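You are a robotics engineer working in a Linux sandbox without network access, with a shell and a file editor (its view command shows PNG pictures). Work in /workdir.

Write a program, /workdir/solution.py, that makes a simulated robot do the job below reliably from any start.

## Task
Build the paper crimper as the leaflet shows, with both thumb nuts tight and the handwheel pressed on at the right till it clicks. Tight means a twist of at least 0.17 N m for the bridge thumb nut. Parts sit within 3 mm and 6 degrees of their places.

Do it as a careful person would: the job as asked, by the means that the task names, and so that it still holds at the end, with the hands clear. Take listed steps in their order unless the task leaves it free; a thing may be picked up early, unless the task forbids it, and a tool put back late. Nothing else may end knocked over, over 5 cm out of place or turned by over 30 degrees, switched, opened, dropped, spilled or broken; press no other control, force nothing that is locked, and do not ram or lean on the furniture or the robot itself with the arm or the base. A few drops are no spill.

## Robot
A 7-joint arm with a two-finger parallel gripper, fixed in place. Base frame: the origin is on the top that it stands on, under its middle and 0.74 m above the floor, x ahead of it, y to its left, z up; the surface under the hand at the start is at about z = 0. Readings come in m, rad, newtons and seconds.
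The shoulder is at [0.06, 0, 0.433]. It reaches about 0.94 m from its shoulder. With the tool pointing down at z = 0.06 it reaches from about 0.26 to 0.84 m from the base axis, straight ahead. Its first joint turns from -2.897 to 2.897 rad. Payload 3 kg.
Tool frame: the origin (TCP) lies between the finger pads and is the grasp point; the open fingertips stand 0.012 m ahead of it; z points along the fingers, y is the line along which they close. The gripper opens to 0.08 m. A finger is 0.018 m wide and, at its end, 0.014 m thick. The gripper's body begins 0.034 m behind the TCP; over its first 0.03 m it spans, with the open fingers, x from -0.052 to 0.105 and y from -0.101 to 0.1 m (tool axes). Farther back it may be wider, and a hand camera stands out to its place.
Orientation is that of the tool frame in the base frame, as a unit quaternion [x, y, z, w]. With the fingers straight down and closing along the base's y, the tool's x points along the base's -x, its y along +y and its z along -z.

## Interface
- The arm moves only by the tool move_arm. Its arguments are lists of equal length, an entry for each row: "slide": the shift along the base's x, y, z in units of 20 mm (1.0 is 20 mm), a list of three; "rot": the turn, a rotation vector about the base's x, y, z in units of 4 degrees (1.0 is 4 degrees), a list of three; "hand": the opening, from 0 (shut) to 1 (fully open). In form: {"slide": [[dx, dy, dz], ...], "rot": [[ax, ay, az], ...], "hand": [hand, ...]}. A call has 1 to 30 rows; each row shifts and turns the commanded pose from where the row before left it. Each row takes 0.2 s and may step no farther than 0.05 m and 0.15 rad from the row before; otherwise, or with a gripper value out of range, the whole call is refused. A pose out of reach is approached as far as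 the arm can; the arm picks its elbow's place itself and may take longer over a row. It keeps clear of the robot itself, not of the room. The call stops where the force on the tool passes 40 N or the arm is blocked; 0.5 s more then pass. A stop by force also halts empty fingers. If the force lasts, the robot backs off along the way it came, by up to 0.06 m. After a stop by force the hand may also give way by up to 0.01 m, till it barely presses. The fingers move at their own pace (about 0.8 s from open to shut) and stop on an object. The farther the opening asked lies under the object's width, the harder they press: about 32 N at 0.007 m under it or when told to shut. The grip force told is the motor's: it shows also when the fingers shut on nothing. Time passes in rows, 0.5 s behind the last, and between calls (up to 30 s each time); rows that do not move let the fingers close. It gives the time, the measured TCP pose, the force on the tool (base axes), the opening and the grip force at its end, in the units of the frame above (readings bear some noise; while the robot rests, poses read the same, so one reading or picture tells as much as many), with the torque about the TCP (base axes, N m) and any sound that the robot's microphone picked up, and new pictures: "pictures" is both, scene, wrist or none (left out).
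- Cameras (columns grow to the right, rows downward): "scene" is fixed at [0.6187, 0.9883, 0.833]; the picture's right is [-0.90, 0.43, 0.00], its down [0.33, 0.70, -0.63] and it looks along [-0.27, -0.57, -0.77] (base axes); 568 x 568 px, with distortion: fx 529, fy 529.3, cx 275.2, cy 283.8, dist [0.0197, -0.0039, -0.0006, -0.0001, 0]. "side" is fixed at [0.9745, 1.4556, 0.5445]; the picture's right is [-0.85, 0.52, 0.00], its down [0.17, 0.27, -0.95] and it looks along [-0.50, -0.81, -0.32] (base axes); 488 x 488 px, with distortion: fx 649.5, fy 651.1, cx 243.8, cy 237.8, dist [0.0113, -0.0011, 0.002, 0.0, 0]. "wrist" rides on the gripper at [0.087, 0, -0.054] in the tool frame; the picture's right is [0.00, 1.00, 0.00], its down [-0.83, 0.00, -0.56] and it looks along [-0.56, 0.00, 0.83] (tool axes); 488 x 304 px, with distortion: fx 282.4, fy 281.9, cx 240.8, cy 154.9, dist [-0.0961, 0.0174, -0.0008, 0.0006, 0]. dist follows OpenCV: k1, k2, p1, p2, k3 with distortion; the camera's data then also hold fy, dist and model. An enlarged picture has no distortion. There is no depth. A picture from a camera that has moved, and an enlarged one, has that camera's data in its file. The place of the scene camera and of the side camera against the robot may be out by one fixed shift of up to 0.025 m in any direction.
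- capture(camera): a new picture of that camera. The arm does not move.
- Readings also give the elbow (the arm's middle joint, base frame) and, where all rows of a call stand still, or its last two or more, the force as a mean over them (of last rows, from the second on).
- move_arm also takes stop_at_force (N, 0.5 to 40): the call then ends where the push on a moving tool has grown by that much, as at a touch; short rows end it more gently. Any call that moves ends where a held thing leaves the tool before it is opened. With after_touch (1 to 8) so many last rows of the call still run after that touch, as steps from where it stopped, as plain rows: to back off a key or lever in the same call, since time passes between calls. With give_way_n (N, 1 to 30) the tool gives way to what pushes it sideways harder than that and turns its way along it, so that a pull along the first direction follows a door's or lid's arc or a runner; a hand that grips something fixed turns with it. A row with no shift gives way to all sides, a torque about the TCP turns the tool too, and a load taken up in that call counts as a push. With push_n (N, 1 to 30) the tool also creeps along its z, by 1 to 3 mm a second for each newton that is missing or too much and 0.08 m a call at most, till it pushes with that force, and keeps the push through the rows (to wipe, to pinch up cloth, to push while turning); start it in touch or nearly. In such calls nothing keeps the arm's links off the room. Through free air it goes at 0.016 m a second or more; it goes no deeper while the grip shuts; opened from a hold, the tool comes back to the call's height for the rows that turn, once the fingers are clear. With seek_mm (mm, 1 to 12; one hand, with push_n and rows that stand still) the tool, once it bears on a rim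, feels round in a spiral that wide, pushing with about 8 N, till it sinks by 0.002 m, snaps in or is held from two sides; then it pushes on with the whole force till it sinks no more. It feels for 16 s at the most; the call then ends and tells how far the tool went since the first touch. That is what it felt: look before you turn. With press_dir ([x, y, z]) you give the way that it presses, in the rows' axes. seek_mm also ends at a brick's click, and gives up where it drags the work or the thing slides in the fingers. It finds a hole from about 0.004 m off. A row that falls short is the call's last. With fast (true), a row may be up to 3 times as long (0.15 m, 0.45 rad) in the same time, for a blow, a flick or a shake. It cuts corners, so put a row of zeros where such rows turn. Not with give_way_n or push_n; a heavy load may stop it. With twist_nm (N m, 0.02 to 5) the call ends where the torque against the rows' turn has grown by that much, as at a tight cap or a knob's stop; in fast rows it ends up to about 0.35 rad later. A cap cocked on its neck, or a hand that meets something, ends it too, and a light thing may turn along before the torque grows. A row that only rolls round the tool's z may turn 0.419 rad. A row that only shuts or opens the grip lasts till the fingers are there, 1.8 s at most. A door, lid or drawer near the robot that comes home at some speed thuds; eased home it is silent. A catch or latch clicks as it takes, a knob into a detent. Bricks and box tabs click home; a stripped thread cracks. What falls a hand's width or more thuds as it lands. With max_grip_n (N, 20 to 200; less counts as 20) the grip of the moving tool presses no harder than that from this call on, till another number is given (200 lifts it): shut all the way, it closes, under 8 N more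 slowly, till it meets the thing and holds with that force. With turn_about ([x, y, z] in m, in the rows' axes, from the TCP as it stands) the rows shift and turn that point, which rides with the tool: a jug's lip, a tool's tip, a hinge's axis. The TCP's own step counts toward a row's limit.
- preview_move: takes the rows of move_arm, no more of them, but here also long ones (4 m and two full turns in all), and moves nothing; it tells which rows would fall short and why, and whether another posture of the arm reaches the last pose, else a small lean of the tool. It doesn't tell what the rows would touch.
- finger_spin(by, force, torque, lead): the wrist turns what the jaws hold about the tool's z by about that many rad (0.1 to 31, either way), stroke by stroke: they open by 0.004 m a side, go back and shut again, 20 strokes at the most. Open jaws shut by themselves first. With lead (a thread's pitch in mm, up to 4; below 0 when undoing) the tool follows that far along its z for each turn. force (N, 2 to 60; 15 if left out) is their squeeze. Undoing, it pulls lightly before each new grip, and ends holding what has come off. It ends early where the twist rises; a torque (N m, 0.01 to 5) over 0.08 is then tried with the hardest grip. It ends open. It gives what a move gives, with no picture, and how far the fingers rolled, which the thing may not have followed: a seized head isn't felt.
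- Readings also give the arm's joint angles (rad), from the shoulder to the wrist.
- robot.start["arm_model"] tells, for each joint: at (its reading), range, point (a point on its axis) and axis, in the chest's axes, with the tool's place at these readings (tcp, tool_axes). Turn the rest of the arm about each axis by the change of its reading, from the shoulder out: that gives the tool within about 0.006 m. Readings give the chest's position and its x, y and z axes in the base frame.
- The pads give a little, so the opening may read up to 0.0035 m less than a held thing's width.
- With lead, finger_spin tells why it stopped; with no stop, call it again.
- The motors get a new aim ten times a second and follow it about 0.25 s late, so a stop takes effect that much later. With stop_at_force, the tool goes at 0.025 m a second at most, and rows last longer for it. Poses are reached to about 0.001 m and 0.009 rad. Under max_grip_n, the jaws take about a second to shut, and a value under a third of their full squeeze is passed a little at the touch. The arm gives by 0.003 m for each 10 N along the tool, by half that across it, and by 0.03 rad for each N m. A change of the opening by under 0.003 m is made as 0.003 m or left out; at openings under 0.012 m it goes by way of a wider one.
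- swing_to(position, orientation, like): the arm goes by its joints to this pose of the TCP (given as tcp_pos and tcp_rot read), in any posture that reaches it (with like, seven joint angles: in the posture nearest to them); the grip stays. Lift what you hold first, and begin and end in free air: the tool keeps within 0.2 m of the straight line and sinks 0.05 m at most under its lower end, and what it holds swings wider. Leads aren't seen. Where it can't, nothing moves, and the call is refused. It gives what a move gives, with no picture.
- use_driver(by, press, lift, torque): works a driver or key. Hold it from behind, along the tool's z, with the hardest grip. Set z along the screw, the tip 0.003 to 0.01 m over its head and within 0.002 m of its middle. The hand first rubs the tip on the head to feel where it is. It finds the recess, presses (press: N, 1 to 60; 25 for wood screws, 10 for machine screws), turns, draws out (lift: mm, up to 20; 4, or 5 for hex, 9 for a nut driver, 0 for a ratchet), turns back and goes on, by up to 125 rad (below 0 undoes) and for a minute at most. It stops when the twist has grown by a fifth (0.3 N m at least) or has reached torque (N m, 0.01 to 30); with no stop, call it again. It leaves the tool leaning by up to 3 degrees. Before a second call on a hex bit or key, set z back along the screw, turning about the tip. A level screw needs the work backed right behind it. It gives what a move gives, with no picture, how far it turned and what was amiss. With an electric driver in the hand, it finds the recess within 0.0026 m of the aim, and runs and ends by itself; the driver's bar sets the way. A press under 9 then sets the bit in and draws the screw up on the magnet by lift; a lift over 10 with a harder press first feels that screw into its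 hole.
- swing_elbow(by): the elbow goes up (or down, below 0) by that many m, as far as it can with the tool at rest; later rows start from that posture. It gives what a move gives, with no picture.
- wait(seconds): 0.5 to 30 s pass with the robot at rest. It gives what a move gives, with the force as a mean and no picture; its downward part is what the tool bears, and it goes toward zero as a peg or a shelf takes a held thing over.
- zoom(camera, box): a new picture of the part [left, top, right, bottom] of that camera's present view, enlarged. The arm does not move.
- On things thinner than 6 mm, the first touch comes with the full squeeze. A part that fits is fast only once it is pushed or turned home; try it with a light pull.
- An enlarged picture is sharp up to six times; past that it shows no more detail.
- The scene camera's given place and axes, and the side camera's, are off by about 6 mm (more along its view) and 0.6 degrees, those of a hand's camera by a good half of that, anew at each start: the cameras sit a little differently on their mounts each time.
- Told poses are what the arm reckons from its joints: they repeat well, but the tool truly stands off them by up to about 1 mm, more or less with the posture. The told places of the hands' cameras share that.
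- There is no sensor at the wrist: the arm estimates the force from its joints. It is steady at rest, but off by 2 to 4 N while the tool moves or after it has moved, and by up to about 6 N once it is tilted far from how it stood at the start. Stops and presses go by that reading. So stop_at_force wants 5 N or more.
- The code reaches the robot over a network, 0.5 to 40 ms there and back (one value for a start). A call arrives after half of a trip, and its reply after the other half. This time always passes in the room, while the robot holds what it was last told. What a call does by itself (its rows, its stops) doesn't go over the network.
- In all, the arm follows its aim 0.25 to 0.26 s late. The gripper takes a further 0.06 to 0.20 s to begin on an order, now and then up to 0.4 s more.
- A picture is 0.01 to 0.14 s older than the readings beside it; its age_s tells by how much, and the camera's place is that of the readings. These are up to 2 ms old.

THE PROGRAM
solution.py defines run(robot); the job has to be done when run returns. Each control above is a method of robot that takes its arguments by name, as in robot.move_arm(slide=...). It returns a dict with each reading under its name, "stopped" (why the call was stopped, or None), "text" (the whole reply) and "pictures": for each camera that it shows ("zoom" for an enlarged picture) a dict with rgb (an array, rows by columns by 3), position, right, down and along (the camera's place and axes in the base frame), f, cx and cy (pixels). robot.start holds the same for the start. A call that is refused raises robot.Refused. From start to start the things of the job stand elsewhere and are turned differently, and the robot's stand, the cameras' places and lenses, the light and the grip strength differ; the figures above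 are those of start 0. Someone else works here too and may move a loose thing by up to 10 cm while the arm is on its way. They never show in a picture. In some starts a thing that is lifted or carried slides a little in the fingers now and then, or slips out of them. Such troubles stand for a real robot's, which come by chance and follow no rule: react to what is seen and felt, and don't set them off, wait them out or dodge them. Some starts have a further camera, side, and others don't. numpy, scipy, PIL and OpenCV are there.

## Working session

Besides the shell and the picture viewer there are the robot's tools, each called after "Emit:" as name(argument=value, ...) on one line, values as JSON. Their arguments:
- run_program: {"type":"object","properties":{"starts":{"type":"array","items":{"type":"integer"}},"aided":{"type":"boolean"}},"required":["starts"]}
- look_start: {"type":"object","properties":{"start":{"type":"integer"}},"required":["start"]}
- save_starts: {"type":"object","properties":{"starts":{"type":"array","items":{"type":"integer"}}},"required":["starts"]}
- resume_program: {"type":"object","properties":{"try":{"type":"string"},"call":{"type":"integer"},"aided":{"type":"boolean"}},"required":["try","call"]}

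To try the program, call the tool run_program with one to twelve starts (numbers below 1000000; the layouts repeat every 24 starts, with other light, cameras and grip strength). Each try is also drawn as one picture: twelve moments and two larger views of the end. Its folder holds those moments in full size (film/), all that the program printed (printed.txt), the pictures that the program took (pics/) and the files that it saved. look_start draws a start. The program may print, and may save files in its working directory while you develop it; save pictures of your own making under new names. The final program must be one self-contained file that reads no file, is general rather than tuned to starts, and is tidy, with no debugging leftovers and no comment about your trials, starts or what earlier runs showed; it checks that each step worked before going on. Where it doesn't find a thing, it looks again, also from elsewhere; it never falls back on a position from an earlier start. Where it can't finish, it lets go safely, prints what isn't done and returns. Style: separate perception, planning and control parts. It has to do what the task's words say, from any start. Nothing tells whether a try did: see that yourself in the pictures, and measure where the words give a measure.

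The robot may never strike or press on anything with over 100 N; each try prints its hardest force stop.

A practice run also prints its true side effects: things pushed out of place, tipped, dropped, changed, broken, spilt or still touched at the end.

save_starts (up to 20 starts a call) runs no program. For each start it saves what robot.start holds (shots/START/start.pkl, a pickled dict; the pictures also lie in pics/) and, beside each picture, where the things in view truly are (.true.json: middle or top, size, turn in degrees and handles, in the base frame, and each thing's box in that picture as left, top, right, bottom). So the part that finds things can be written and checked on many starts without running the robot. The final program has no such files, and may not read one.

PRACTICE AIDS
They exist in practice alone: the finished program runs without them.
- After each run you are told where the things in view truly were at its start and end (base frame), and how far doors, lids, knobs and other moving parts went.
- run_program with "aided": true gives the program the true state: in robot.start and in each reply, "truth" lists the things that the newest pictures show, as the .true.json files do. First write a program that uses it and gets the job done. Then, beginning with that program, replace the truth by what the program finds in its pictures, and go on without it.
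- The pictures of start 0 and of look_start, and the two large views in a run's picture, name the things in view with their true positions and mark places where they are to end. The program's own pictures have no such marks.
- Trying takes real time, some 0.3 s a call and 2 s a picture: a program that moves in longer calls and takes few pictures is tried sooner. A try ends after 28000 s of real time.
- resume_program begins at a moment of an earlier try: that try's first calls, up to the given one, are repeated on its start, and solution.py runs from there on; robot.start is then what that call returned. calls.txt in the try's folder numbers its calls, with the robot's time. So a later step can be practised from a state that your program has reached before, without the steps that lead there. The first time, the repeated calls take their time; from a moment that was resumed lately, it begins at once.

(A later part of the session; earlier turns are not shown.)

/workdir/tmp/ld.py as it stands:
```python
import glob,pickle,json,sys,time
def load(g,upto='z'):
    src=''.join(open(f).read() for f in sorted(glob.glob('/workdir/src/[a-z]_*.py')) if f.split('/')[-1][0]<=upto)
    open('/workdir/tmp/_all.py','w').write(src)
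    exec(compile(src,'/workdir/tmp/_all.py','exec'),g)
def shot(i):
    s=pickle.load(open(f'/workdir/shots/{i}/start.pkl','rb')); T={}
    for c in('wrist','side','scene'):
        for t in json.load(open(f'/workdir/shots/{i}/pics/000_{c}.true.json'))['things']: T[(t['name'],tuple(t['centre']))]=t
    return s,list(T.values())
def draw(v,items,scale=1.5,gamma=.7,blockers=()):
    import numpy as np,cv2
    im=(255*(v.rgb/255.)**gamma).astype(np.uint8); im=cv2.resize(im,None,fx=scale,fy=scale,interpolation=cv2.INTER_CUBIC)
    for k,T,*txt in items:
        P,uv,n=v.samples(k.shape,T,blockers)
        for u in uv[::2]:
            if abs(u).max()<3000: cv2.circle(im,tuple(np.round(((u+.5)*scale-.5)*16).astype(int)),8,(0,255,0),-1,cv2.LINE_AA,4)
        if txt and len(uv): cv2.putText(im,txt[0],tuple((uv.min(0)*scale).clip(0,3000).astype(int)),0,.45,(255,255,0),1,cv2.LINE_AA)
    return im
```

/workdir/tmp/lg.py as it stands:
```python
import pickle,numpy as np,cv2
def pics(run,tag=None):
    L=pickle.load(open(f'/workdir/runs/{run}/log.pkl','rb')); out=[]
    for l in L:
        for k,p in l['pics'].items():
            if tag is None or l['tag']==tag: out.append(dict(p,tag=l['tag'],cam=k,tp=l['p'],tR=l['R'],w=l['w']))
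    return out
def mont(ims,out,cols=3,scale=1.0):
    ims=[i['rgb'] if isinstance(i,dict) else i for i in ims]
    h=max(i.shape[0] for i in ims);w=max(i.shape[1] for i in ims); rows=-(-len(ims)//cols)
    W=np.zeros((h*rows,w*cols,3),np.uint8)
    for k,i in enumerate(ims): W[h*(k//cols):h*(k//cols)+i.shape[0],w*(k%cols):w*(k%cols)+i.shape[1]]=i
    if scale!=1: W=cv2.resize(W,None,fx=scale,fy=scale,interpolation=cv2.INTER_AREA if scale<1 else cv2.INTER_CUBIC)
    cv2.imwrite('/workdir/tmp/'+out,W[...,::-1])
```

Emit:
run_program(starts=[12,13,14,15,16,17,18,19,20,21,22,23])

```text
start 12: the program ran to its end; ended at 678 s after 393 calls; force stops 0; side effects: none; picture: runs/041_start12/film.png
truly, at the start (base frame, m): paper crimper frame middle [0.318, 0.414, 0.064], turned -24.0 degrees; silver drive roller middle [0.209, 0.62, 0.024], turned -10.0 degrees; gold top roller middle [0.196, 0.172, 0.024], turned -3.0 degrees; white bearing block middle [0.45, 0.201, 0.02], turned 136.0 degrees; black pressure block middle [0.454, 0.318, 0.014], turned 46.0 degrees; white bearing block middle [0.458, 0.527, 0.02], turned -19.0 degrees; black pressure block middle [0.399, 0.704, 0.014], turned -1.0 degrees; silver bridge middle [0.387, 0.187, 0.017], turned 88.0 degrees; black feed plate middle [0.367, 0.588, 0.019], turned -177.0 degrees; bridge thumb nut middle [0.268, 0.087, 0.012], turned -82.0 degrees; bridge thumb nut middle [0.347, 0.68, 0.012], turned -166.0 degrees; black handwheel middle [0.4, 0.663, 0.034], turned -91.0 degrees; blue project board middle [0.312, 0.389, 0.011], turned 88.0 degrees
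truly, at the end (base frame, m): paper crimper frame middle [0.318, 0.414, 0.064], turned -24.0 degrees; silver drive roller middle [0.333, 0.427, 0.056], turned -114.0 degrees; gold top roller middle [0.196, 0.172, 0.024], turned -2.0 degrees; white bearing block middle [0.279, 0.45, 0.076], turned 156.0 degrees; black pressure block middle [0.454, 0.318, 0.014], turned 46.0 degrees; white bearing block middle [0.372, 0.408, 0.076], turned -24.0 degrees; black pressure block middle [0.399, 0.704, 0.014], turned -1.0 degrees; silver bridge middle [0.387, 0.187, 0.017], turned 88.0 degrees; black feed plate middle [0.367, 0.588, 0.019], turned -177.0 degrees; bridge thumb nut middle [0.268, 0.087, 0.012], turned -82.0 degrees; bridge thumb nut middle [0.347, 0.68, 0.012], turned -166.0 degrees; black handwheel middle [0.4, 0.663, 0.034], turned -92.0 degrees; blue project board middle [0.312, 0.389, 0.011], turned 88.0 degrees
Setback: the gold top roller can't be gripped.
Setback: no gold top roller is found.
Setback: there is no clear way.
Setback: the gold top roller can't be gripped.
Setback: the gold top roller can't be gripped.
Setback: no gold top roller is found.
Setback: there is no clear way.
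Setback: the gold top roller can't be gripped.
Setback: no gold top roller is found.
Setback: there is no clear way.
Setback: the gold top roller can't be gripped.
Setback: the gold top roller can't be gripped.
Not done: gold top roller, black pressure block, black pressure block, silver bridge, thumb nut, thumb nut, feed plate, handwheel.
calls 393 sim 678.1 cpu 226 wall 1047

start 13: the program ran to its end; ended at 896 s after 360 calls; force stops 0; side effects: none; picture: runs/041_start13/film.png
truly, at the start (base frame, m): paper crimper frame middle [0.439, -0.193, 0.064], turned -79.0 degrees; silver drive roller middle [0.678, -0.16, 0.024], turned -104.0 degrees; gold top roller middle [0.23, -0.16, 0.024], turned -88.0 degrees; white bearing block middle [0.225, -0.288, 0.02], turned 85.0 degrees; black pressure block middle [0.219, -0.217, 0.014], turned 35.0 degrees; white bearing block middle [0.652, -0.247, 0.02], turned -126.0 degrees; black pressure block middle [0.564, -0.226, 0.014], turned -130.0 degrees; silver bridge middle [0.25, -0.35, 0.017], turned 0.0 degrees; black feed plate middle [0.644, -0.412, 0.019], turned 7.0 degrees; bridge thumb nut middle [0.138, -0.275, 0.012], turned 78.0 degrees; bridge thumb nut middle [0.76, -0.269, 0.012], turned -83.0 degrees; black handwheel middle [0.726, -0.35, 0.034], turned 177.0 degrees
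truly, at the end (base frame, m): paper crimper frame middle [0.438, -0.193, 0.064], turned -79.0 degrees; silver drive roller middle [0.457, -0.196, 0.056], turned 12.0 degrees; gold top roller middle [0.455, -0.189, 0.084], turned 12.0 degrees; white bearing block middle [0.445, -0.139, 0.076], turned 102.0 degrees; black pressure block middle [0.445, -0.139, 0.098], turned 102.0 degrees; white bearing block middle [0.466, -0.239, 0.076], turned -78.0 degrees; black pressure block middle [0.465, -0.239, 0.098], turned 102.0 degrees; silver bridge middle [0.455, -0.189, 0.11], turned 102.0 degrees; black feed plate middle [0.406, -0.199, 0.063], turned -79.0 degrees; bridge thumb nut middle [0.427, -0.143, 0.119], turned 175.0 degrees; bridge thumb nut middle [0.484, -0.235, 0.119], turned 136.0 degrees; black handwheel middle [0.471, -0.265, 0.056], turned 12.0 degrees; blue project board middle [0.45, -0.27, 0.011], turned 0.0 degrees
The paper crimper is built.
calls 360 sim 896.5 cpu 138 wall 1699

start 14: the program ran to its end; ended at 2919 s after 1616 calls; force stops 0; side effects: none; picture: runs/041_start14/film.png
truly, at the start (base frame, m): paper crimper frame middle [0.507, 0.126, 0.064], turned 180.0 degrees; silver drive roller middle [0.592, 0.359, 0.024], turned -46.0 degrees; gold top roller middle [0.276, 0.042, 0.024], turned -45.0 degrees; white bearing block middle [0.328, -0.018, 0.02], turned -132.0 degrees; black pressure block middle [0.297, -0.043, 0.014], turned -44.0 degrees; white bearing block middle [0.653, 0.192, 0.02], turned 68.0 degrees; black pressure block middle [0.852, 0.269, 0.014], turned -25.0 degrees; silver bridge middle [0.425, -0.078, 0.017], turned 45.0 degrees; black feed plate middle [0.536, 0.488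, 0.013], turned 114.0 degrees; bridge thumb nut middle [0.264, -0.106, 0.012], turned 40.0 degrees; bridge thumb nut middle [0.709, 0.36, 0.012], turned 113.0 degrees; black handwheel middle [0.761, 0.26, 0.034], turned -87.0 degrees; paper crimper leaflet middle [0.285, 0.296, 0.133], turned 46.0 degrees; blue project board middle [0.509, 0.12, 0.011], turned 45.0 degrees
truly, at the end (base frame, m): paper crimper frame middle [0.507, 0.126, 0.064], turned 180.0 degrees; silver drive roller middle [0.499, 0.108, 0.056], turned 90.0 degrees; gold top roller middle [0.507, 0.108, 0.084], turned -90.0 degrees; white bearing block middle [0.456, 0.109, 0.076], turned 0.0 degrees; black pressure block middle [0.558, 0.108, 0.098], turned -2.0 degrees; white bearing block middle [0.558, 0.108, 0.076], turned -180.0 degrees; black pressure block middle [0.456, 0.109, 0.098], turned 179.0 degrees; silver bridge middle [0.508, 0.108, 0.11], turned 0.0 degrees; black feed plate middle [0.536, 0.488, 0.013], turned 114.0 degrees; bridge thumb nut middle [0.456, 0.09, 0.119], turned -51.0 degrees; bridge thumb nut middle [0.558, 0.127, 0.119], turned -168.0 degrees; black handwheel middle [0.617, 0.306, 0.031], turned -60.0 degrees; paper crimper leaflet middle [0.285, 0.296, 0.133], turned 46.0 degrees
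Setback: the feed plate can't be gripped.
Setback: the feed plate can't be gripped.
Setback: the feed plate can't be gripped.
Setback: the feed plate can't be gripped.
Setback: the feed plate can't be gripped.
Setback: the feed plate can't be gripped.
Setback: the feed plate can't be gripped.
Setback: the feed plate can't be gripped.
Setback: the feed plate can't be gripped.
Setback: the feed plate can't be gripped.
Setback: the feed plate can't be gripped.
Setback: the feed plate can't be gripped.
Not done: feed plate, handwheel.
calls 1616 sim 2919.3 cpu 857 wall 3829

start 15: the program ran to its end; ended at 996 s after 438 calls; force stops 0; side effects: none; picture: runs/041_start15/film.png
truly, at the start (base frame, m): paper crimper frame middle [0.486, 0.202, 0.064], turned -121.0 degrees; silver drive roller middle [0.588, 0.358, 0.024], turned -62.0 degrees; gold top roller middle [0.272, 0.041, 0.024], turned -50.0 degrees; white bearing block middle [0.527, -0.106, 0.017], turned 41.0 degrees; black pressure block middle [0.265, 0.118, 0.012], turned 80.0 degrees; white bearing block middle [0.637, 0.35, 0.02], turned 111.0 degrees; black pressure block middle [0.566, 0.427, 0.008], turned 111.0 degrees; silver bridge middle [0.421, -0.079, 0.017], turned 45.0 degrees; black feed plate middle [0.833, 0.285, 0.019], turned -89.0 degrees; bridge thumb nut middle [0.278, -0.085, 0.012], turned -159.0 degrees; bridge thumb nut middle [0.696, 0.393, 0.012], turned 69.0 degrees; black handwheel middle [0.757, 0.258, 0.034], turned -137.0 degrees; paper crimper leaflet middle [0.308, 0.405, 0.133], turned 50.0 degrees; blue project board middle [0.505, 0.119, 0.011], turned 45.0 degrees
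truly, at the end (base frame, m): paper crimper frame middle [0.486, 0.201, 0.064], turned -121.0 degrees; silver drive roller middle [0.497, 0.186, 0.056], turned 149.0 degrees; gold top roller middle [0.501, 0.192, 0.084], turned -31.0 degrees; white bearing block middle [0.527, 0.236, 0.076], turned 59.0 degrees; white bearing block middle [0.474, 0.148, 0.076], turned 59.0 degrees; black pressure block middle [0.527, 0.235, 0.098], turned 59.0 degrees; silver bridge middle [0.501, 0.192, 0.11], turned 59.0 degrees; black feed plate middle [0.458, 0.217, 0.063], turned -121.0 degrees; bridge thumb nut middle [0.511, 0.246, 0.119], turned -79.0 degrees; bridge thumb nut middle [0.491, 0.139, 0.119], turned -63.0 degrees; black handwheel middle [0.461, 0.126, 0.056], turned -31.0 degrees
The paper crimper is built.
calls 438 sim 996.1 cpu 167 wall 1737

start 16: the program ran to its end; ended at 924 s after 370 calls; force stops 0; side effects: none; picture: runs/041_start16/film.png
truly, at the start (base frame, m): paper crimper frame middle [0.472, -0.288, 0.064], turned -83.0 degrees; silver drive roller middle [0.678, -0.16, 0.024], turned -100.0 degrees; gold top roller middle [0.23, -0.16, 0.024], turned -91.0 degrees; white bearing block middle [0.265, -0.208, 0.02], turned 91.0 degrees; black pressure block middle [0.158, -0.386, 0.014], turned -165.0 degrees; white bearing block middle [0.792, -0.318, 0.02], turned -37.0 degrees; black pressure block middle [0.563, -0.402, 0.014], turned 13.0 degrees; silver bridge middle [0.25, -0.35, 0.017], turned 0.0 degrees; black feed plate middle [0.514, -0.123, 0.019], turned -81.0 degrees; bridge thumb nut middle [0.133, -0.289, 0.012], turned -146.0 degrees; bridge thumb nut middle [0.673, -0.213, 0.012],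 turned 21.0 degrees; black handwheel middle [0.726, -0.35, 0.034], turned -179.0 degrees; paper crimper leaflet middle [0.494, 0.065, 0.133], turned -8.0 degrees; blue project board middle [0.45, -0.27, 0.011], turned 0.0 degrees
truly, at the end (base frame, m): paper crimper frame middle [0.471, -0.288, 0.064], turned -83.0 degrees; silver drive roller middle [0.489, -0.293, 0.056], turned 8.0 degrees; gold top roller middle [0.488, -0.286, 0.084], turned 7.0 degrees; white bearing block middle [0.482, -0.235, 0.076], turned 97.0 degrees; black pressure block middle [0.481, -0.236, 0.098], turned -82.0 degrees; white bearing block middle [0.495, -0.337, 0.076], turned 97.0 degrees; black pressure block middle [0.495, -0.337, 0.098], turned 97.0 degrees; silver bridge middle [0.488, -0.287, 0.11], turned 98.0 degrees; black feed plate middle [0.438, -0.293, 0.063], turned 97.0 degrees; bridge thumb nut middle [0.514, -0.334, 0.119], turned -14.0 degrees; bridge thumb nut middle [0.463, -0.238, 0.119], turned 102.0 degrees; black handwheel middle [0.498, -0.363, 0.056], turned 8.0 degrees
The paper crimper is built.
calls 370 sim 924.2 cpu 142 wall 1607

start 17: the program ran to its end; ended at 1964 s after 1225 calls; force stops 0; side effects: none; picture: runs/041_start17/film.png
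truly, at the start (base frame, m): paper crimper frame middle [0.303, 0.462, 0.064], turned -1.0 degrees; silver drive roller middle [0.209, 0.624, 0.024], turned -12.0 degrees; gold top roller middle [0.213, 0.176, 0.024], turned -4.0 degrees; white bearing block middle [0.458, 0.187, 0.02], turned -27.0 degrees; black pressure block middle [0.157, 0.309, 0.013], turned 145.0 degrees; white bearing block middle [0.3, 0.755, 0.02], turned 72.0 degrees; black pressure block middle [0.435, 0.734, 0.014], turned 141.0 degrees; silver bridge middle [0.403, 0.198, 0.017], turned 91.0 degrees; black feed plate middle [0.346, 0.594, 0.019], turned -84.0 degrees; bridge thumb nut middle [0.335, 0.115, 0.012], turned -105.0 degrees; bridge thumb nut middle [0.259, 0.674, 0.012], turned -106.0 degrees; black handwheel middle [0.399, 0.674, 0.034], turned -90.0 degrees; paper crimper leaflet middle [0.006, 0.477, 0.133], turned 91.0 degrees; blue project board middle [0.321, 0.397, 0.011], turned 91.0 degrees
truly, at the end (base frame, m): paper crimper frame middle [0.303, 0.462, 0.064], turned -1.0 degrees; silver drive roller middle [0.312, 0.479, 0.056], turned 89.0 degrees; gold top roller middle [0.304, 0.478, 0.084], turned -91.0 degrees; white bearing block middle [0.355, 0.478, 0.076], turned -1.0 degrees; black pressure block middle [0.157, 0.309, 0.013], turned 145.0 degrees; white bearing block middle [0.253, 0.48, 0.076], turned 179.0 degrees; black pressure block middle [0.354, 0.478, 0.098], turned 179.0 degrees; silver bridge middle [0.403, 0.198, 0.017], turned 91.0 degrees; black feed plate middle [0.347, 0.594, 0.019], turned -84.0 degrees; bridge thumb nut middle [0.335, 0.115, 0.012], turned -105.0 degrees; bridge thumb nut middle [0.259, 0.674, 0.012], turned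 -106.0 degrees; black handwheel middle [0.399, 0.674, 0.034], turned -91.0 degrees; paper crimper leaflet middle [0.006, 0.477, 0.133], turned 91.0 degrees
Setback: the gold top roller has left the jaws.
Setback: the black pressure block can't be gripped.
Setback: the black pressure block isn't where it was.
Setback: the black pressure block can't be gripped.
Setback: the black pressure block can't be gripped.
Setback: the black pressure block can't be gripped.
Setback: the black pressure block can't be gripped.
Setback: the black pressure block isn't where it was.
Setback: the black pressure block can't be gripped.
Setback: the black pressure block isn't where it was.
Setback: the black pressure block isn't where it was.
Setback: the black pressure block can't be gripped.
Setback: the black pressure block isn't where it was.
Not done: black pressure block, silver bridge, thumb nut, thumb nut, feed plate, handwheel.
calls 1225 sim 1964.0 cpu 662 wall 2353

start 18: the program ran to its end; ended at 2105 s after 1141 calls; force stops 0; side effects: none; picture: runs/041_start18/film.png
truly, at the start (base frame, m): paper crimper frame middle [0.603, 0.122, 0.064], turned -45.0 degrees; silver drive roller middle [0.606, 0.342, 0.024], turned -57.0 degrees; gold top roller middle [0.287, 0.027, 0.024], turned -49.0 degrees; white bearing block middle [0.453, 0.082, 0.02], turned -108.0 degrees; black pressure block middle [0.456, 0.013, 0.014], turned 67.0 degrees; white bearing block middle [0.739, 0.21, 0.02], turned 163.0 degrees; black pressure block middle [0.821, 0.322, 0.014], turned -89.0 degrees; silver bridge middle [0.435, -0.094, 0.017], turned 45.0 degrees; black feed plate middle [0.484, 0.276, 0.019], turned 35.0 degrees; bridge thumb nut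 middle [0.264, 0.066, 0.012], turned -38.0 degrees; bridge thumb nut middle [0.708, 0.246, 0.012], turned 17.0 degrees; black handwheel middle [0.774, 0.24, 0.034], turned -134.0 degrees; paper crimper leaflet middle [0.344, 0.383, 0.133], turned 48.0 degrees; blue project board middle [0.521, 0.103, 0.011], turned 45.0 degrees
truly, at the end (base frame, m): paper crimper frame middle [0.667, 0.066, 0.063], turned -52.0 degrees; silver drive roller middle [0.686, 0.07, 0.055], turned 44.0 degrees; gold top roller middle [0.681, 0.076, 0.083], turned 44.0 degrees; white bearing block middle [0.65, 0.117, 0.076], turned -52.0 degrees; black pressure block middle [0.65, 0.116, 0.098], turned 129.0 degrees; white bearing block middle [0.712, 0.036, 0.073], turned 127.0 degrees; black pressure block middle [0.712, 0.036, 0.096], turned 128.0 degrees; silver bridge middle [0.682, 0.077, 0.108], turned 127.0 degrees; black feed plate middle [0.641, 0.047, 0.062], turned 128.0 degrees; bridge thumb nut middle [0.635, 0.105, 0.119], turned -24.0 degrees; bridge thumb nut middle [0.728, 0.047, 0.117], turned 89.0 degrees; black handwheel middle [0.541, 0.239, 0.031], turned -61.0 degrees; paper crimper leaflet middle [0.344, 0.383, 0.133], turned 48.0 degrees
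Setback: the handwheel isn't in its seat.
Setback: the handwheel needs another grip.
Setback: the handwheel isn't in its seat.
Setback: the handwheel jams.
Setback: the handwheel jams.
Setback: the handwheel jams.
Setback: the handwheel jams.
Setback: the handwheel jams.
Setback: the handwheel jams.
Setback: the handwheel jams.
Setback: the handwheel jams.
Setback: the handwheel jams.
Not done: handwheel.
calls 1141 sim 2104.9 cpu 479 wall 3739

start 19: the program did not end by itself; ended at 179 s after 105 calls; force stops 0; side effects: none; picture: runs/041_start19/film.png
truly, at the start (base frame, m): paper crimper frame middle [0.346, 0.392, 0.064], turned -46.0 degrees; silver drive roller middle [0.21, 0.628, 0.024], turned -6.0 degrees; gold top roller middle [0.21, 0.18, 0.024], turned 1.0 degrees; white bearing block middle [0.467, 0.176, 0.02], turned 160.0 degrees; black pressure block middle [0.492, 0.269, 0.011], turned -109.0 degrees; white bearing block middle [0.148, 0.52, 0.014], turned -178.0 degrees; black pressure block middle [0.17, 0.642, 0.014], turned 171.0 degrees; silver bridge middle [0.4, 0.2, 0.017], turned 90.0 degrees; black feed plate middle [0.335, 0.591, 0.019], turned -29.0 degrees; bridge thumb nut middle [0.332, 0.093, 0.012], turned -35.0 degrees; bridge thumb nut middle [0.267, 0.743, 0.012], turned -40.0 degrees; black handwheel middle [0.4, 0.676, 0.034], turned -89.0 degrees; blue project board middle [0.32, 0.4, 0.011], turned 90.0 degrees; paper crimper leaflet middle [-0.021, 0.434, 0.133], turned 87.0 degrees
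truly, at the end (base frame, m): paper crimper frame middle [0.346, 0.392, 0.064], turned -46.0 degrees; silver drive roller middle [0.364, 0.399, 0.056], turned -136.0 degrees; gold top roller middle [0.21, 0.18, 0.024], turned 2.0 degrees; white bearing block middle [0.394, 0.367, 0.076], turned 134.0 degrees; black pressure block middle [0.492, 0.269, 0.011], turned -109.0 degrees; white bearing block middle [0.322, 0.44, 0.076], turned 135.0 degrees; black pressure block middle [0.17, 0.642, 0.014], turned 171.0 degrees; silver bridge middle [0.4, 0.2, 0.017], turned 90.0 degrees; black feed plate middle [0.335, 0.591, 0.019], turned -29.0 degrees; bridge thumb nut middle [0.332, 0.093, 0.012], turned -35.0 degrees; bridge thumb nut middle [0.267, 0.743, 0.012], turned -40.0 degrees; black handwheel middle [0.4, 0.676, 0.034], turned -90.0 degrees; blue project board middle [0.32, 0.4, 0.011], turned 90.0 degrees; paper crimper leaflet middle [-0.021, 0.434, 0.133], turned 87.0 degrees

start 20: the program did not end by itself; ended at 348 s after 229 calls; force stops 0; side effects: crimp bridge is still touched; picture: runs/041_start20/film.png
truly, at the start (base frame, m): paper crimper frame middle [0.268, 0.446, 0.064], turned 91.0 degrees; silver drive roller middle [0.166, 0.672, 0.024], turned -9.0 degrees; gold top roller middle [0.174, 0.224, 0.024], turned 1.0 degrees; white bearing block middle [0.293, 0.135, 0.02], turned 52.0 degrees; black pressure block middle [0.167, 0.382, 0.014], turned -160.0 degrees; white bearing block middle [0.13, 0.578, 0.02], turned 17.0 degrees; black pressure block middle [0.382, 0.493, 0.014], turned 96.0 degrees; silver bridge middle [0.364, 0.248, 0.017], turned 91.0 degrees; black feed plate middle [0.136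, 0.509, 0.019], turned 110.0 degrees; bridge thumb nut middle [0.233, 0.224, 0.012], turned 138.0 degrees; bridge thumb nut middle [0.259, 0.681, 0.012], turned -147.0 degrees; black handwheel middle [0.355, 0.724, 0.034], turned -89.0 degrees
truly, at the end (base frame, m): paper crimper frame middle [0.268, 0.446, 0.064], turned 91.0 degrees; silver drive roller middle [0.25, 0.454, 0.056], turned 1.0 degrees; gold top roller middle [0.251, 0.447, 0.084], turned -179.0 degrees; white bearing block middle [0.25, 0.497, 0.076], turned 91.0 degrees; black pressure block middle [0.252, 0.395, 0.098], turned 91.0 degrees; white bearing block middle [0.252, 0.394, 0.076], turned -89.0 degrees; black pressure block middle [0.25, 0.497, 0.098], turned 91.0 degrees; silver bridge middle [0.25, 0.446, 0.129], turned 91.0 degrees; black feed plate middle [0.136, 0.509, 0.019], turned 110.0 degrees; bridge thumb nut middle [0.233, 0.224, 0.012], turned 138.0 degrees; bridge thumb nut middle [0.259, 0.681, 0.012], turned -147.0 degrees; black handwheel middle [0.355, 0.724, 0.034], turned -89.0 degrees; blue project board middle [0.28, 0.446, 0.011], turned 91.0 degrees; paper crimper leaflet middle [-0.068, 0.436, 0.133], turned 86.0 degrees

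start 21: the program ran to its end; ended at 475 s after 296 calls; force stops 0; side effects: none; picture: runs/041_start21/film.png
truly, at the start (base frame, m): paper crimper frame middle [0.437, -0.227, 0.064], turned -75.0 degrees; silver drive roller middle [0.676, -0.164, 0.024], turned -100.0 degrees; gold top roller middle [0.228, -0.173, 0.024], turned -87.0 degrees; white bearing block middle [0.172, -0.303, 0.02], turned -114.0 degrees; black pressure block middle [0.199, -0.08, 0.008], turned -25.0 degrees; white bearing block middle [0.568, -0.151, 0.02], turned -35.0 degrees; black pressure block middle [0.804, -0.205, 0.014], turned -94.0 degrees; silver bridge middle [0.252, -0.363, 0.017], turned 1.0 degrees; black feed plate middle [0.627, -0.253, 0.019], turned 18.0 degrees; bridge thumb nut middle [0.18, -0.265, 0.012], turned 1.0 degrees; bridge thumb nut middle [0.785, -0.336, 0.012], turned 69.0 degrees; black handwheel middle [0.728, -0.353, 0.034], turned 179.0 degrees; blue project board middle [0.45, -0.279, 0.011], turned 1.0 degrees
truly, at the end (base frame, m): paper crimper frame middle [0.437, -0.227, 0.064], turned -75.0 degrees; silver drive roller middle [0.456, -0.231, 0.056], turned 15.0 degrees; gold top roller middle [0.454, -0.222, 0.084], turned 14.0 degrees; white bearing block middle [0.441, -0.173, 0.076], turned -75.0 degrees; black pressure block middle [0.199, -0.08, 0.008], turned -25.0 degrees; white bearing block middle [0.466, -0.272, 0.076], turned -76.0 degrees; black pressure block middle [0.467, -0.273, 0.098], turned -75.0 degrees; silver bridge middle [0.252, -0.363, 0.017], turned 1.0 degrees; black feed plate middle [0.627, -0.253, 0.019], turned 18.0 degrees; bridge thumb nut middle [0.18, -0.265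, 0.012], turned 1.0 degrees; bridge thumb nut middle [0.784, -0.336, 0.012], turned 69.0 degrees; black handwheel middle [0.728, -0.353, 0.034], turned 179.0 degrees; paper crimper leaflet middle [0.457, 0.033, 0.133], turned 3.0 degrees; blue project board middle [0.45, -0.279, 0.011], turned 1.0 degrees
Setback: the black pressure block can't be gripped.
Setback: the black pressure block can't be gripped.
Setback: the black pressure block can't be gripped.
Setback: the black pressure block can't be gripped.
Setback: the black pressure block can't be gripped.
Setback: the black pressure block can't be gripped.
Setback: the black pressure block can't be gripped.
Setback: the black pressure block can't be gripped.
Setback: the black pressure block can't be gripped.
Setback: the black pressure block can't be gripped.
Setback: the black pressure block can't be gripped.
Setback: the black pressure block can't be gripped.
Not done: black pressure block, silver bridge, thumb nut, thumb nut, feed plate, handwheel.
calls 296 sim 475.0 cpu 226 wall 956

start 22: the program ran to its end; ended at 1090 s after 517 calls; force stops 0; side effects: none; picture: runs/041_start22/film.png
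truly, at the start (base frame, m): paper crimper frame middle [0.263, 0.473, 0.064], turned 90.0 degrees; silver drive roller middle [0.165, 0.701, 0.024], turned -10.0 degrees; gold top roller middle [0.165, 0.253, 0.024], turned 0.0 degrees; white bearing block middle [0.192, 0.349, 0.02], turned -78.0 degrees; black pressure block middle [0.327, 0.175, 0.014], turned -1.0 degrees; white bearing block middle [0.383, 0.521, 0.02], turned 67.0 degrees; black pressure block middle [0.211, 0.727, 0.014], turned -92.0 degrees; silver bridge middle [0.355, 0.273, 0.017], turned 90.0 degrees; black feed plate middle [0.325, 0.618, 0.019], turned -137.0 degrees; bridge thumb nut middle [0.28, 0.262, 0.012], turned 135.0 degrees; bridge thumb nut middle [0.301, 0.73, 0.012], turned 81.0 degrees; black handwheel middle [0.355, 0.749, 0.034], turned -90.0 degrees; blue project board middle [0.275, 0.473, 0.011], turned 90.0 degrees
truly, at the end (base frame, m): paper crimper frame middle [0.263, 0.473, 0.064], turned 90.0 degrees; silver drive roller middle [0.245, 0.48, 0.056], turned 180.0 degrees; gold top roller middle [0.245, 0.472, 0.084], turned 0.0 degrees; white bearing block middle [0.245, 0.524, 0.076], turned -90.0 degrees; black pressure block middle [0.245, 0.524, 0.098], turned 90.0 degrees; white bearing block middle [0.245, 0.422, 0.076], turned 90.0 degrees; black pressure block middle [0.245, 0.422, 0.098], turned -90.0 degrees; silver bridge middle [0.245, 0.474, 0.11], turned 90.0 degrees; black feed plate middle [0.295, 0.472, 0.063], turned 90.0 degrees; bridge thumb nut middle [0.264, 0.422, 0.119], turned -132.0 degrees; bridge thumb nut middle [0.227, 0.524, 0.119], turned -92.0 degrees; black handwheel middle [0.245, 0.55, 0.056], turned 180.0 degrees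; paper crimper leaflet middle [-0.058, 0.437, 0.133], turned 100.0 degrees
Setback: the jaws didn't get round the black pressure block.
Setback: the handwheel has left the jaws.
Setback: the handwheel needs another grip.
Setback: the handwheel has left the jaws.
The paper crimper is built.
calls 517 sim 1090.1 cpu 207 wall 1906

start 23: the program ran to its end; ended at 902 s after 402 calls; force stops 0; side effects: none; picture: runs/041_start23/film.png
truly, at the start (base frame, m): paper crimper frame middle [0.484, -0.315, 0.064], turned -33.0 degrees; silver drive roller middle [0.699, -0.152, 0.024], turned -97.0 degrees; gold top roller middle [0.251, -0.157, 0.024], turned -90.0 degrees; white bearing block middle [0.145, -0.221, 0.02], turned 51.0 degrees; black pressure block middle [0.35, -0.24, 0.014], turned 152.0 degrees; white bearing block middle [0.546, -0.118, 0.02], turned -47.0 degrees; black pressure block middle [0.473, -0.119, 0.014], turned 18.0 degrees; silver bridge middle [0.273, -0.347, 0.017], turned 1.0 degrees; black feed plate middle [0.661, -0.39, 0.019], turned -76.0 degrees; bridge thumb nut middle [0.212, -0.21, 0.012], turned -61.0 degrees; bridge thumb nut middle [0.8, -0.166, 0.012], turned -106.0 degrees; black handwheel middle [0.749, -0.342, 0.034], turned -178.0 degrees; paper crimper leaflet middle [0.546, 0.052, 0.133], turned 8.0 degrees
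truly, at the end (base frame, m): paper crimper frame middle [0.484, -0.315, 0.064], turned -33.0 degrees; silver drive roller middle [0.5, -0.304, 0.056], turned -123.0 degrees; gold top roller middle [0.494, -0.301, 0.084], turned 57.0 degrees; white bearing block middle [0.451, -0.273, 0.076], turned -33.0 degrees; white bearing block middle [0.537, -0.328, 0.076], turned -32.0 degrees; black pressure block middle [0.537, -0.328, 0.098], turned -33.0 degrees; silver bridge middle [0.494, -0.3, 0.11], turned -33.0 degrees; black feed plate middle [0.467, -0.343, 0.063], turned -33.0 degrees; bridge thumb nut middle [0.441, -0.289, 0.119], turned -25.0 degrees; bridge thumb nut middle [0.547, -0.312, 0.119], turned 51.0 degrees; black handwheel middle [0.559, -0.342, 0.056], turned 57.0 degrees
The paper crimper is built.
calls 402 sim 901.7 cpu 147 wall 1526
```

```bash
cd /workdir; ls runs/041_start19 runs/041_start20 | head -60; tail -5 runs/041_start19/printed.txt; ./dt 41 19 | tail -8; echo; tail -5 runs/041_start20/printed.txt; ./dt 41 20 | tail -8; tail -3 runs/041_start19/calls.txt runs/041_start20/calls.txt; df -h /workdir | tail -1; free -m; dmesg 2>/dev/null | tail -5
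```

```text
runs/041_start19:
calls.txt
dev.txt
film
film.png
pics
printed.txt
solution.py
state_101.pkl
state_22.pkl
state_43.pkl
state_47.pkl
state_70.pkl
state_75.pkl
state_96.pkl

runs/041_start20:
calls.txt
dev.txt
film
film.png
pics
printed.txt
solution.py
state_101.pkl
state_124.pkl
state_128.pkl
state_154.pkl
state_158.pkl
state_204.pkl
state_208.pkl
state_22.pkl
state_43.pkl
state_47.pkl
state_69.pkl
state_74.pkl
state_96.pkl
  #94 [42] held block q0.96 (s0.95 c0.85 v0.71 e78) d-0.0 0.3 -0.2 0.0 0.1 -0.1
  #95 [43] frame frame q0.75 (s0.67 c0.80 v0.88 e562) d0.1 0.4 0.1 0.0 -0.0 0.0
#96 t164 enter 
  #101 [44] seated block q0.86 (s0.92 c0.73 v0.61 e80) d0.5 -0.3 -0.0 0.1 -0.2 0.2
#101 t174 do ===== 3 gold top roller
  #105 [45] loose roller q0.88 (s0.83 c0.89 v0.95 e151) d2.9 1.4 1.8 -1.4 -0.7 1.5 at [209.7 179.8  23.7] up[ 0. -0.  1.]
  #105 [46] loose roller q0.88 (s0.83 c0.89 v0.95 e151) d0.0 0.1 0.8 -0.4 0.8 -0.0 at [209.7 179.8  23.7] up[ 0. -0.  1.]
  #105 ID3 gold top roller q0.88 up[ 0. -0.  1.] hd90 

  #212 [75] loose bridge q0.96 (s0.94 c0.95 v1.00 e270) d0.4 2.1 2.5 0.1 -0.3 0.1 at [365.2 247.7  16.9] up[-0. -0.  1.]
  #212 [76] loose bridge q0.96 (s0.94 c0.95 v1.00 e270) d0.4 -0.2 0.7 0.0 -0.0 -0.0 at [365.2 247.7  16.9] up[-0. -0.  1.]
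  #212 [77] loose bridge q0.93 (s0.89 c0.96 v1.00 e258) d0.5 -0.2 0.9 -0.0 -0.0 0.0 at [365.2 247.7  16.9] up[-0.  0. -1.]
  #212 ID7 silver bridge q0.96 up[-0. -0.  1.] hd91 
  #216 [78] loose bridge q0.96 (s0.94 c0.97 v0.92 e446) d-0.6 0.4 -0.8 -0.1 0.1 0.0 at [364.6 248.2  16.2] up[-0.  0.  1.]
#216 t331 take silver bridge p0 r0 w54 [0. 5.] c0.5
  #226 [79] frame frame q0.82 (s0.76 c0.80 v0.29 e185) d-0.1 0.1 -0.1 0.0 0.0 0.4
  #227 [80] held bridge q0.86 (s0.81 c0.84 v0.66 e146) d0.4 0.2 0.8 0.1 -0.4 -0.1
/dev/vda        252G  7.5G   74G  10% /
               total        used        free      shared  buff/cache   available
Mem:            3984         283        3789          13          71        3701
Swap:              0           0           0tail: option used in invalid context -- 3
```

View /workdir/runs/041_start12/film.png

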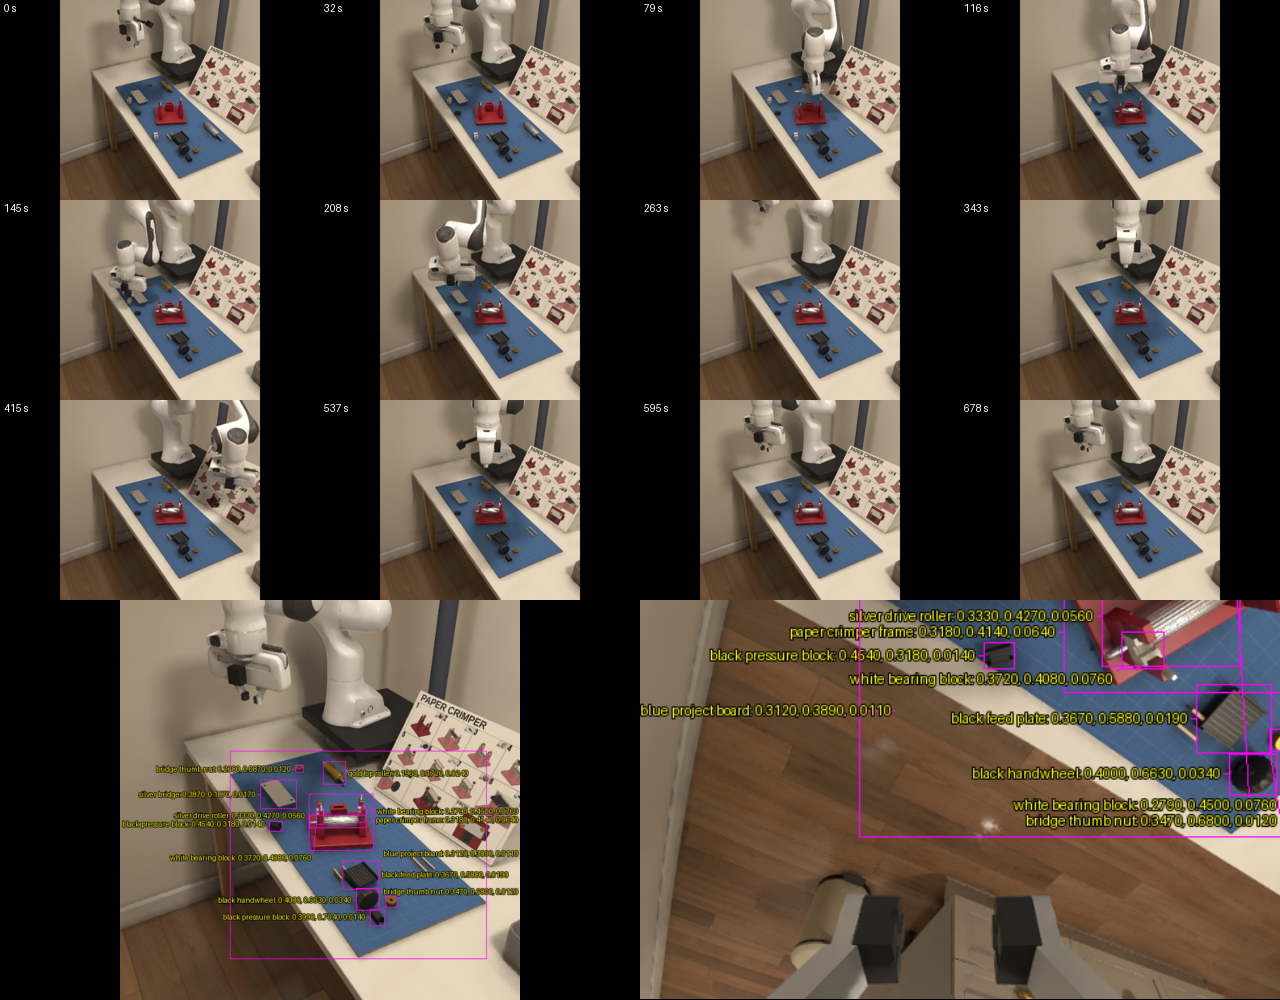

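```bash
cd /workdir; ./dt 41 12 | sed -n '/===== 3/,$p' | head -50; cat tmp/dv.py; cat tmp/t6.py
```

```text
#101 t171 do ===== 3 gold top roller
  #105 [44] loose roller q0.87 (s0.81 c0.93 v0.85 e136) d-3.4 -0.2 1.9 0.9 -2.0 6.3 at [196.7 171.7  23.7] up[0. 0. 1.]
  #105 [45] loose roller q0.87 (s0.81 c0.93 v0.85 e136) d0.1 0.2 1.6 -0.2 -1.6 -0.1 at [196.7 171.7  23.7] up[0. 0. 1.]
  #105 ID3 gold top roller q0.87 up[0. 0. 1.] hd89 
Setback: the gold top roller can't be gripped.
#105 t175 do ===== 3 gold top roller
#105 t175 survey 
Setback: no gold top roller is found.
#154 t253 do ===== 3 gold top roller
#154 t253 survey 
Setback: there is no clear way.
#155 t258 do ===== 3 gold top roller
#155 t258 survey 
  #166 [46] loose roller q0.87 (s0.80 c0.93 v0.83 e136) d2.8 0.9 3.9 4.9 1.3 -2.4 at [196.8 171.9  23.7] up[ 0. -0.  1.]
  #166 [47] loose roller q0.87 (s0.80 c0.93 v0.83 e136) d-0.1 0.2 1.3 -0.6 -4.6 -0.0 at [196.8 171.9  23.7] up[ 0. -0.  1.]
  #166 ID4 gold top roller q0.87 up[ 0. -0.  1.] hd89 
Setback: the gold top roller can't be gripped.
#166 t286 do ===== 3 gold top roller
#166 t286 survey 
  #218 [48] loose roller q0.87 (s0.80 c0.92 v0.87 e139) d-4.1 -1.2 1.8 1.2 0.2 5.8 at [196.7 171.8  23.7] up[0. 0. 1.]
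  #218 [49] loose roller q0.87 (s0.81 c0.92 v0.87 e143) d0.0 0.4 1.6 -0.4 13.4 0.1 at [196.7 171.8  23.7] up[0. 0. 1.]
  #218 ID5 gold top roller q0.87 up[0. 0. 1.] hd89 
Setback: the gold top roller can't be gripped.
#218 t368 do ===== 3 gold top roller
#218 t368 survey 
Setback: no gold top roller is found.
#267 t444 do ===== 3 gold top roller
#267 t444 survey 
Setback: there is no clear way.
#268 t449 do ===== 3 gold top roller
#268 t449 survey 
  #279 [50] loose roller q0.86 (s0.79 c0.93 v0.85 e132) d2.5 0.5 3.3 4.2 0.5 -2.6 at [196.7 171.8  23.7] up[ 0. -0.  1.]
  #279 [51] loose roller q0.86 (s0.79 c0.93 v0.85 e132) d0.0 0.3 1.5 -0.6 -11.4 -0.1 at [196.7 171.8  23.7] up[ 0. -0.  1.]
  #279 ID6 gold top roller q0.86 up[ 0. -0.  1.] hd89 
Setback: the gold top roller can't be gripped.
#279 t477 do ===== 3 gold top roller
#279 t477 survey 
Setback: no gold top roller is found.
#328 t557 do ===== 3 gold top roller
#328 t557 survey 
Setback: there is no clear way.
#329 t561 do ===== 3 gold top roller
#329 t561 survey 
  #340 [52] loose roller q0.87 (s0.80 c0.93 v0.83 e135) d2.8 0.7 3.9 4.6 -5.3 -2.3 at [196.7 171.7  23.7] up[ 0. -0.  1.]
  #340 [53] loose roller q0.87 (s0.80 c0.93 v0.83 e135) d-0.1 0.2 1.4 -0.2 2.2 0.1 at [196.7 171.7  23.7] up[ 0. -0.  1.]
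  #340 ID7 gold top roller q0.87 up[ 0. -0.  1.] hd89 
Setback: the gold top roller can't be gripped.
#340 t590 do ===== 3 gold top roller
#340 t590 survey 
  #392 [54] loose roller q0.87 (s0.80 c0.93 v0.85 e134) d-3.9 -0.6 2.2 1.6 0.0 5.7 at [196.7 171.6  23.7] up[0. 0. 1.]
import os; os.environ['OMP_NUM_THREADS']='1'; os.environ['OPENBLAS_NUM_THREADS']='1'
import glob,sys
from ld import draw,shot
from lg import mont
_src=''.join(open(f).read() for f in sorted(glob.glob('/workdir/src/[a-z]_*.py')))+open('/workdir/dev/tail.py').read()
open('/workdir/tmp/_all.py','w').write(_src); exec(compile(_src,'/workdir/tmp/_all.py','exec'))
def rd(r):
    if isinstance(r,tuple): return f"/workdir/runs/{r[0]:03d}_start{r[1]}"
    return sorted(glob.glob(f'/workdir/runs/{int(r):03d}_*' if str(r).isdigit() else f'/workdir/runs/*{r}'))[-1]
def state(r,n=None):
    fs=sorted(glob.glob(rd(r)+'/state_*.pkl'),key=lambda f:int(f.split('_')[-1][:-4]))
    return undump(fs[-1] if n is None else rd(r)+f'/state_{n}.pkl')
def fits(r): return undump(rd(r)+'/fits.pkl')
def show(r,idx,cols=3,scale=1.0,gamma=.7):
    F=fits(r); ims=[]
    for i in idx:
        name,views,kind,T,B,a=F[i]; im=draw(views[-1],[(kind,T)],scale,gamma,B); cv2.putText(im,f'{i} {name[6:]}',(3,15),0,.5,(255,255,0)); ims.append(im)
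    mont(ims,'a.png',cols)
if __name__=='__main__': show(sys.argv[1],list(map(int,sys.argv[2:])))
from ld import *; load(globals())
exec(open('mos.py').read())
KN={k.name:k for k in NM.values()}
def world(i):
    d=pickle.load(open(f'w{i}.pkl','rb')); s,T=shot(i); W=World(); W.mat=d['mat'];W.leaflet=d['leaflet'];W.frame=Thing(FRAME,d['F']);W.bare=d['bare']
    for n,p,q in d['loose']:
        t=Thing(KN[n],p,q); tt=[x for x in T for key,kk in NM.items() if key in x['name'] and kk is t.kind]
        if tt:
            x=min(tt,key=lambda x:np.linalg.norm(t.middle-x['centre'])); t.pose=shifted(p,np.array(x['centre'])-t.middle)
            if not x['tilt'] or t.kind.spindle is not None:
                yaw=heading(p[:3,0]); t.pose=turned(UP,yaw); t.pose=shifted(t.pose,np.array(x['centre'])-t.middle)
        W.loose.append(t)
    return s,W
def desc(T): return f"p{np.degrees(np.arcsin(T[2,0])):.0f} r{np.degrees(np.arcsin(T[2,1])):.0f}"
if __name__=='__main__':
  for i in map(int,sys.argv[1:]):
    s,W=world(i); P=Planner(s,W); o=str(i)
    for st in STEPS:
        t0=time.time(); th=W.leads(st.kind)[0]
        pk=next(P.direct_picks(th,st),None); tag=''
        if pk is None: pk=next(P.staging_picks(th),None); tag='STAGE '
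        r=np.linalg.norm(P.kinematics.outward(th.middle))
        o+=f' | {st.kind.name.split()[-2 if st.kind in(BEARING,PRESSURE,DRIVE_ROLLER,TOP_ROLLER) else -1][:4]} r{r:.2f} {tag}'+('NONE' if pk is None else f'{desc(pk.tool)} w{pk.width*1e3:.0f} {np.round(carry(pk.in_hand,np.array(st.kind.waist)*MM)[::2]*1e3).astype(int)} c{pk.cost:.1f}')+f' t{time.time()-t0:.0f}'
        W.loose.remove(th); W.note_step_done()
    print(o,flush=True)
```

```bash
cd /workdir; ls runs/041_start21/film | head -3; cat > tmp/cat4.py <<'E'
import cv2, glob, numpy as np, sys
ims=[]
for s in sys.argv[1:]:
    f=sorted(glob.glob(f'/workdir/runs/{s}/film/*.png'))
    f=[x for x in f if 'wrist' not in x][-1]
    ims.append(cv2.resize(cv2.imread(f),(568,568)))
cv2.imwrite('/workdir/tmp/a.png',np.vstack([np.hstack(ims[i:i+2]) for i in range(0,len(ims),2)]))
E
ls runs/041_start21/film; python tmp/cat4.py 041_start21 041_start17 041_start14 041_start18
```

```text
00_0s.png
01_21s.png
02_76s.png
00_0s.png
01_21s.png
02_76s.png
03_98s.png
04_125s.png
05_163s.png
06_219s.png
07_262s.png
08_301s.png
09_339s.png
10_397s.png
11_475s.png
```

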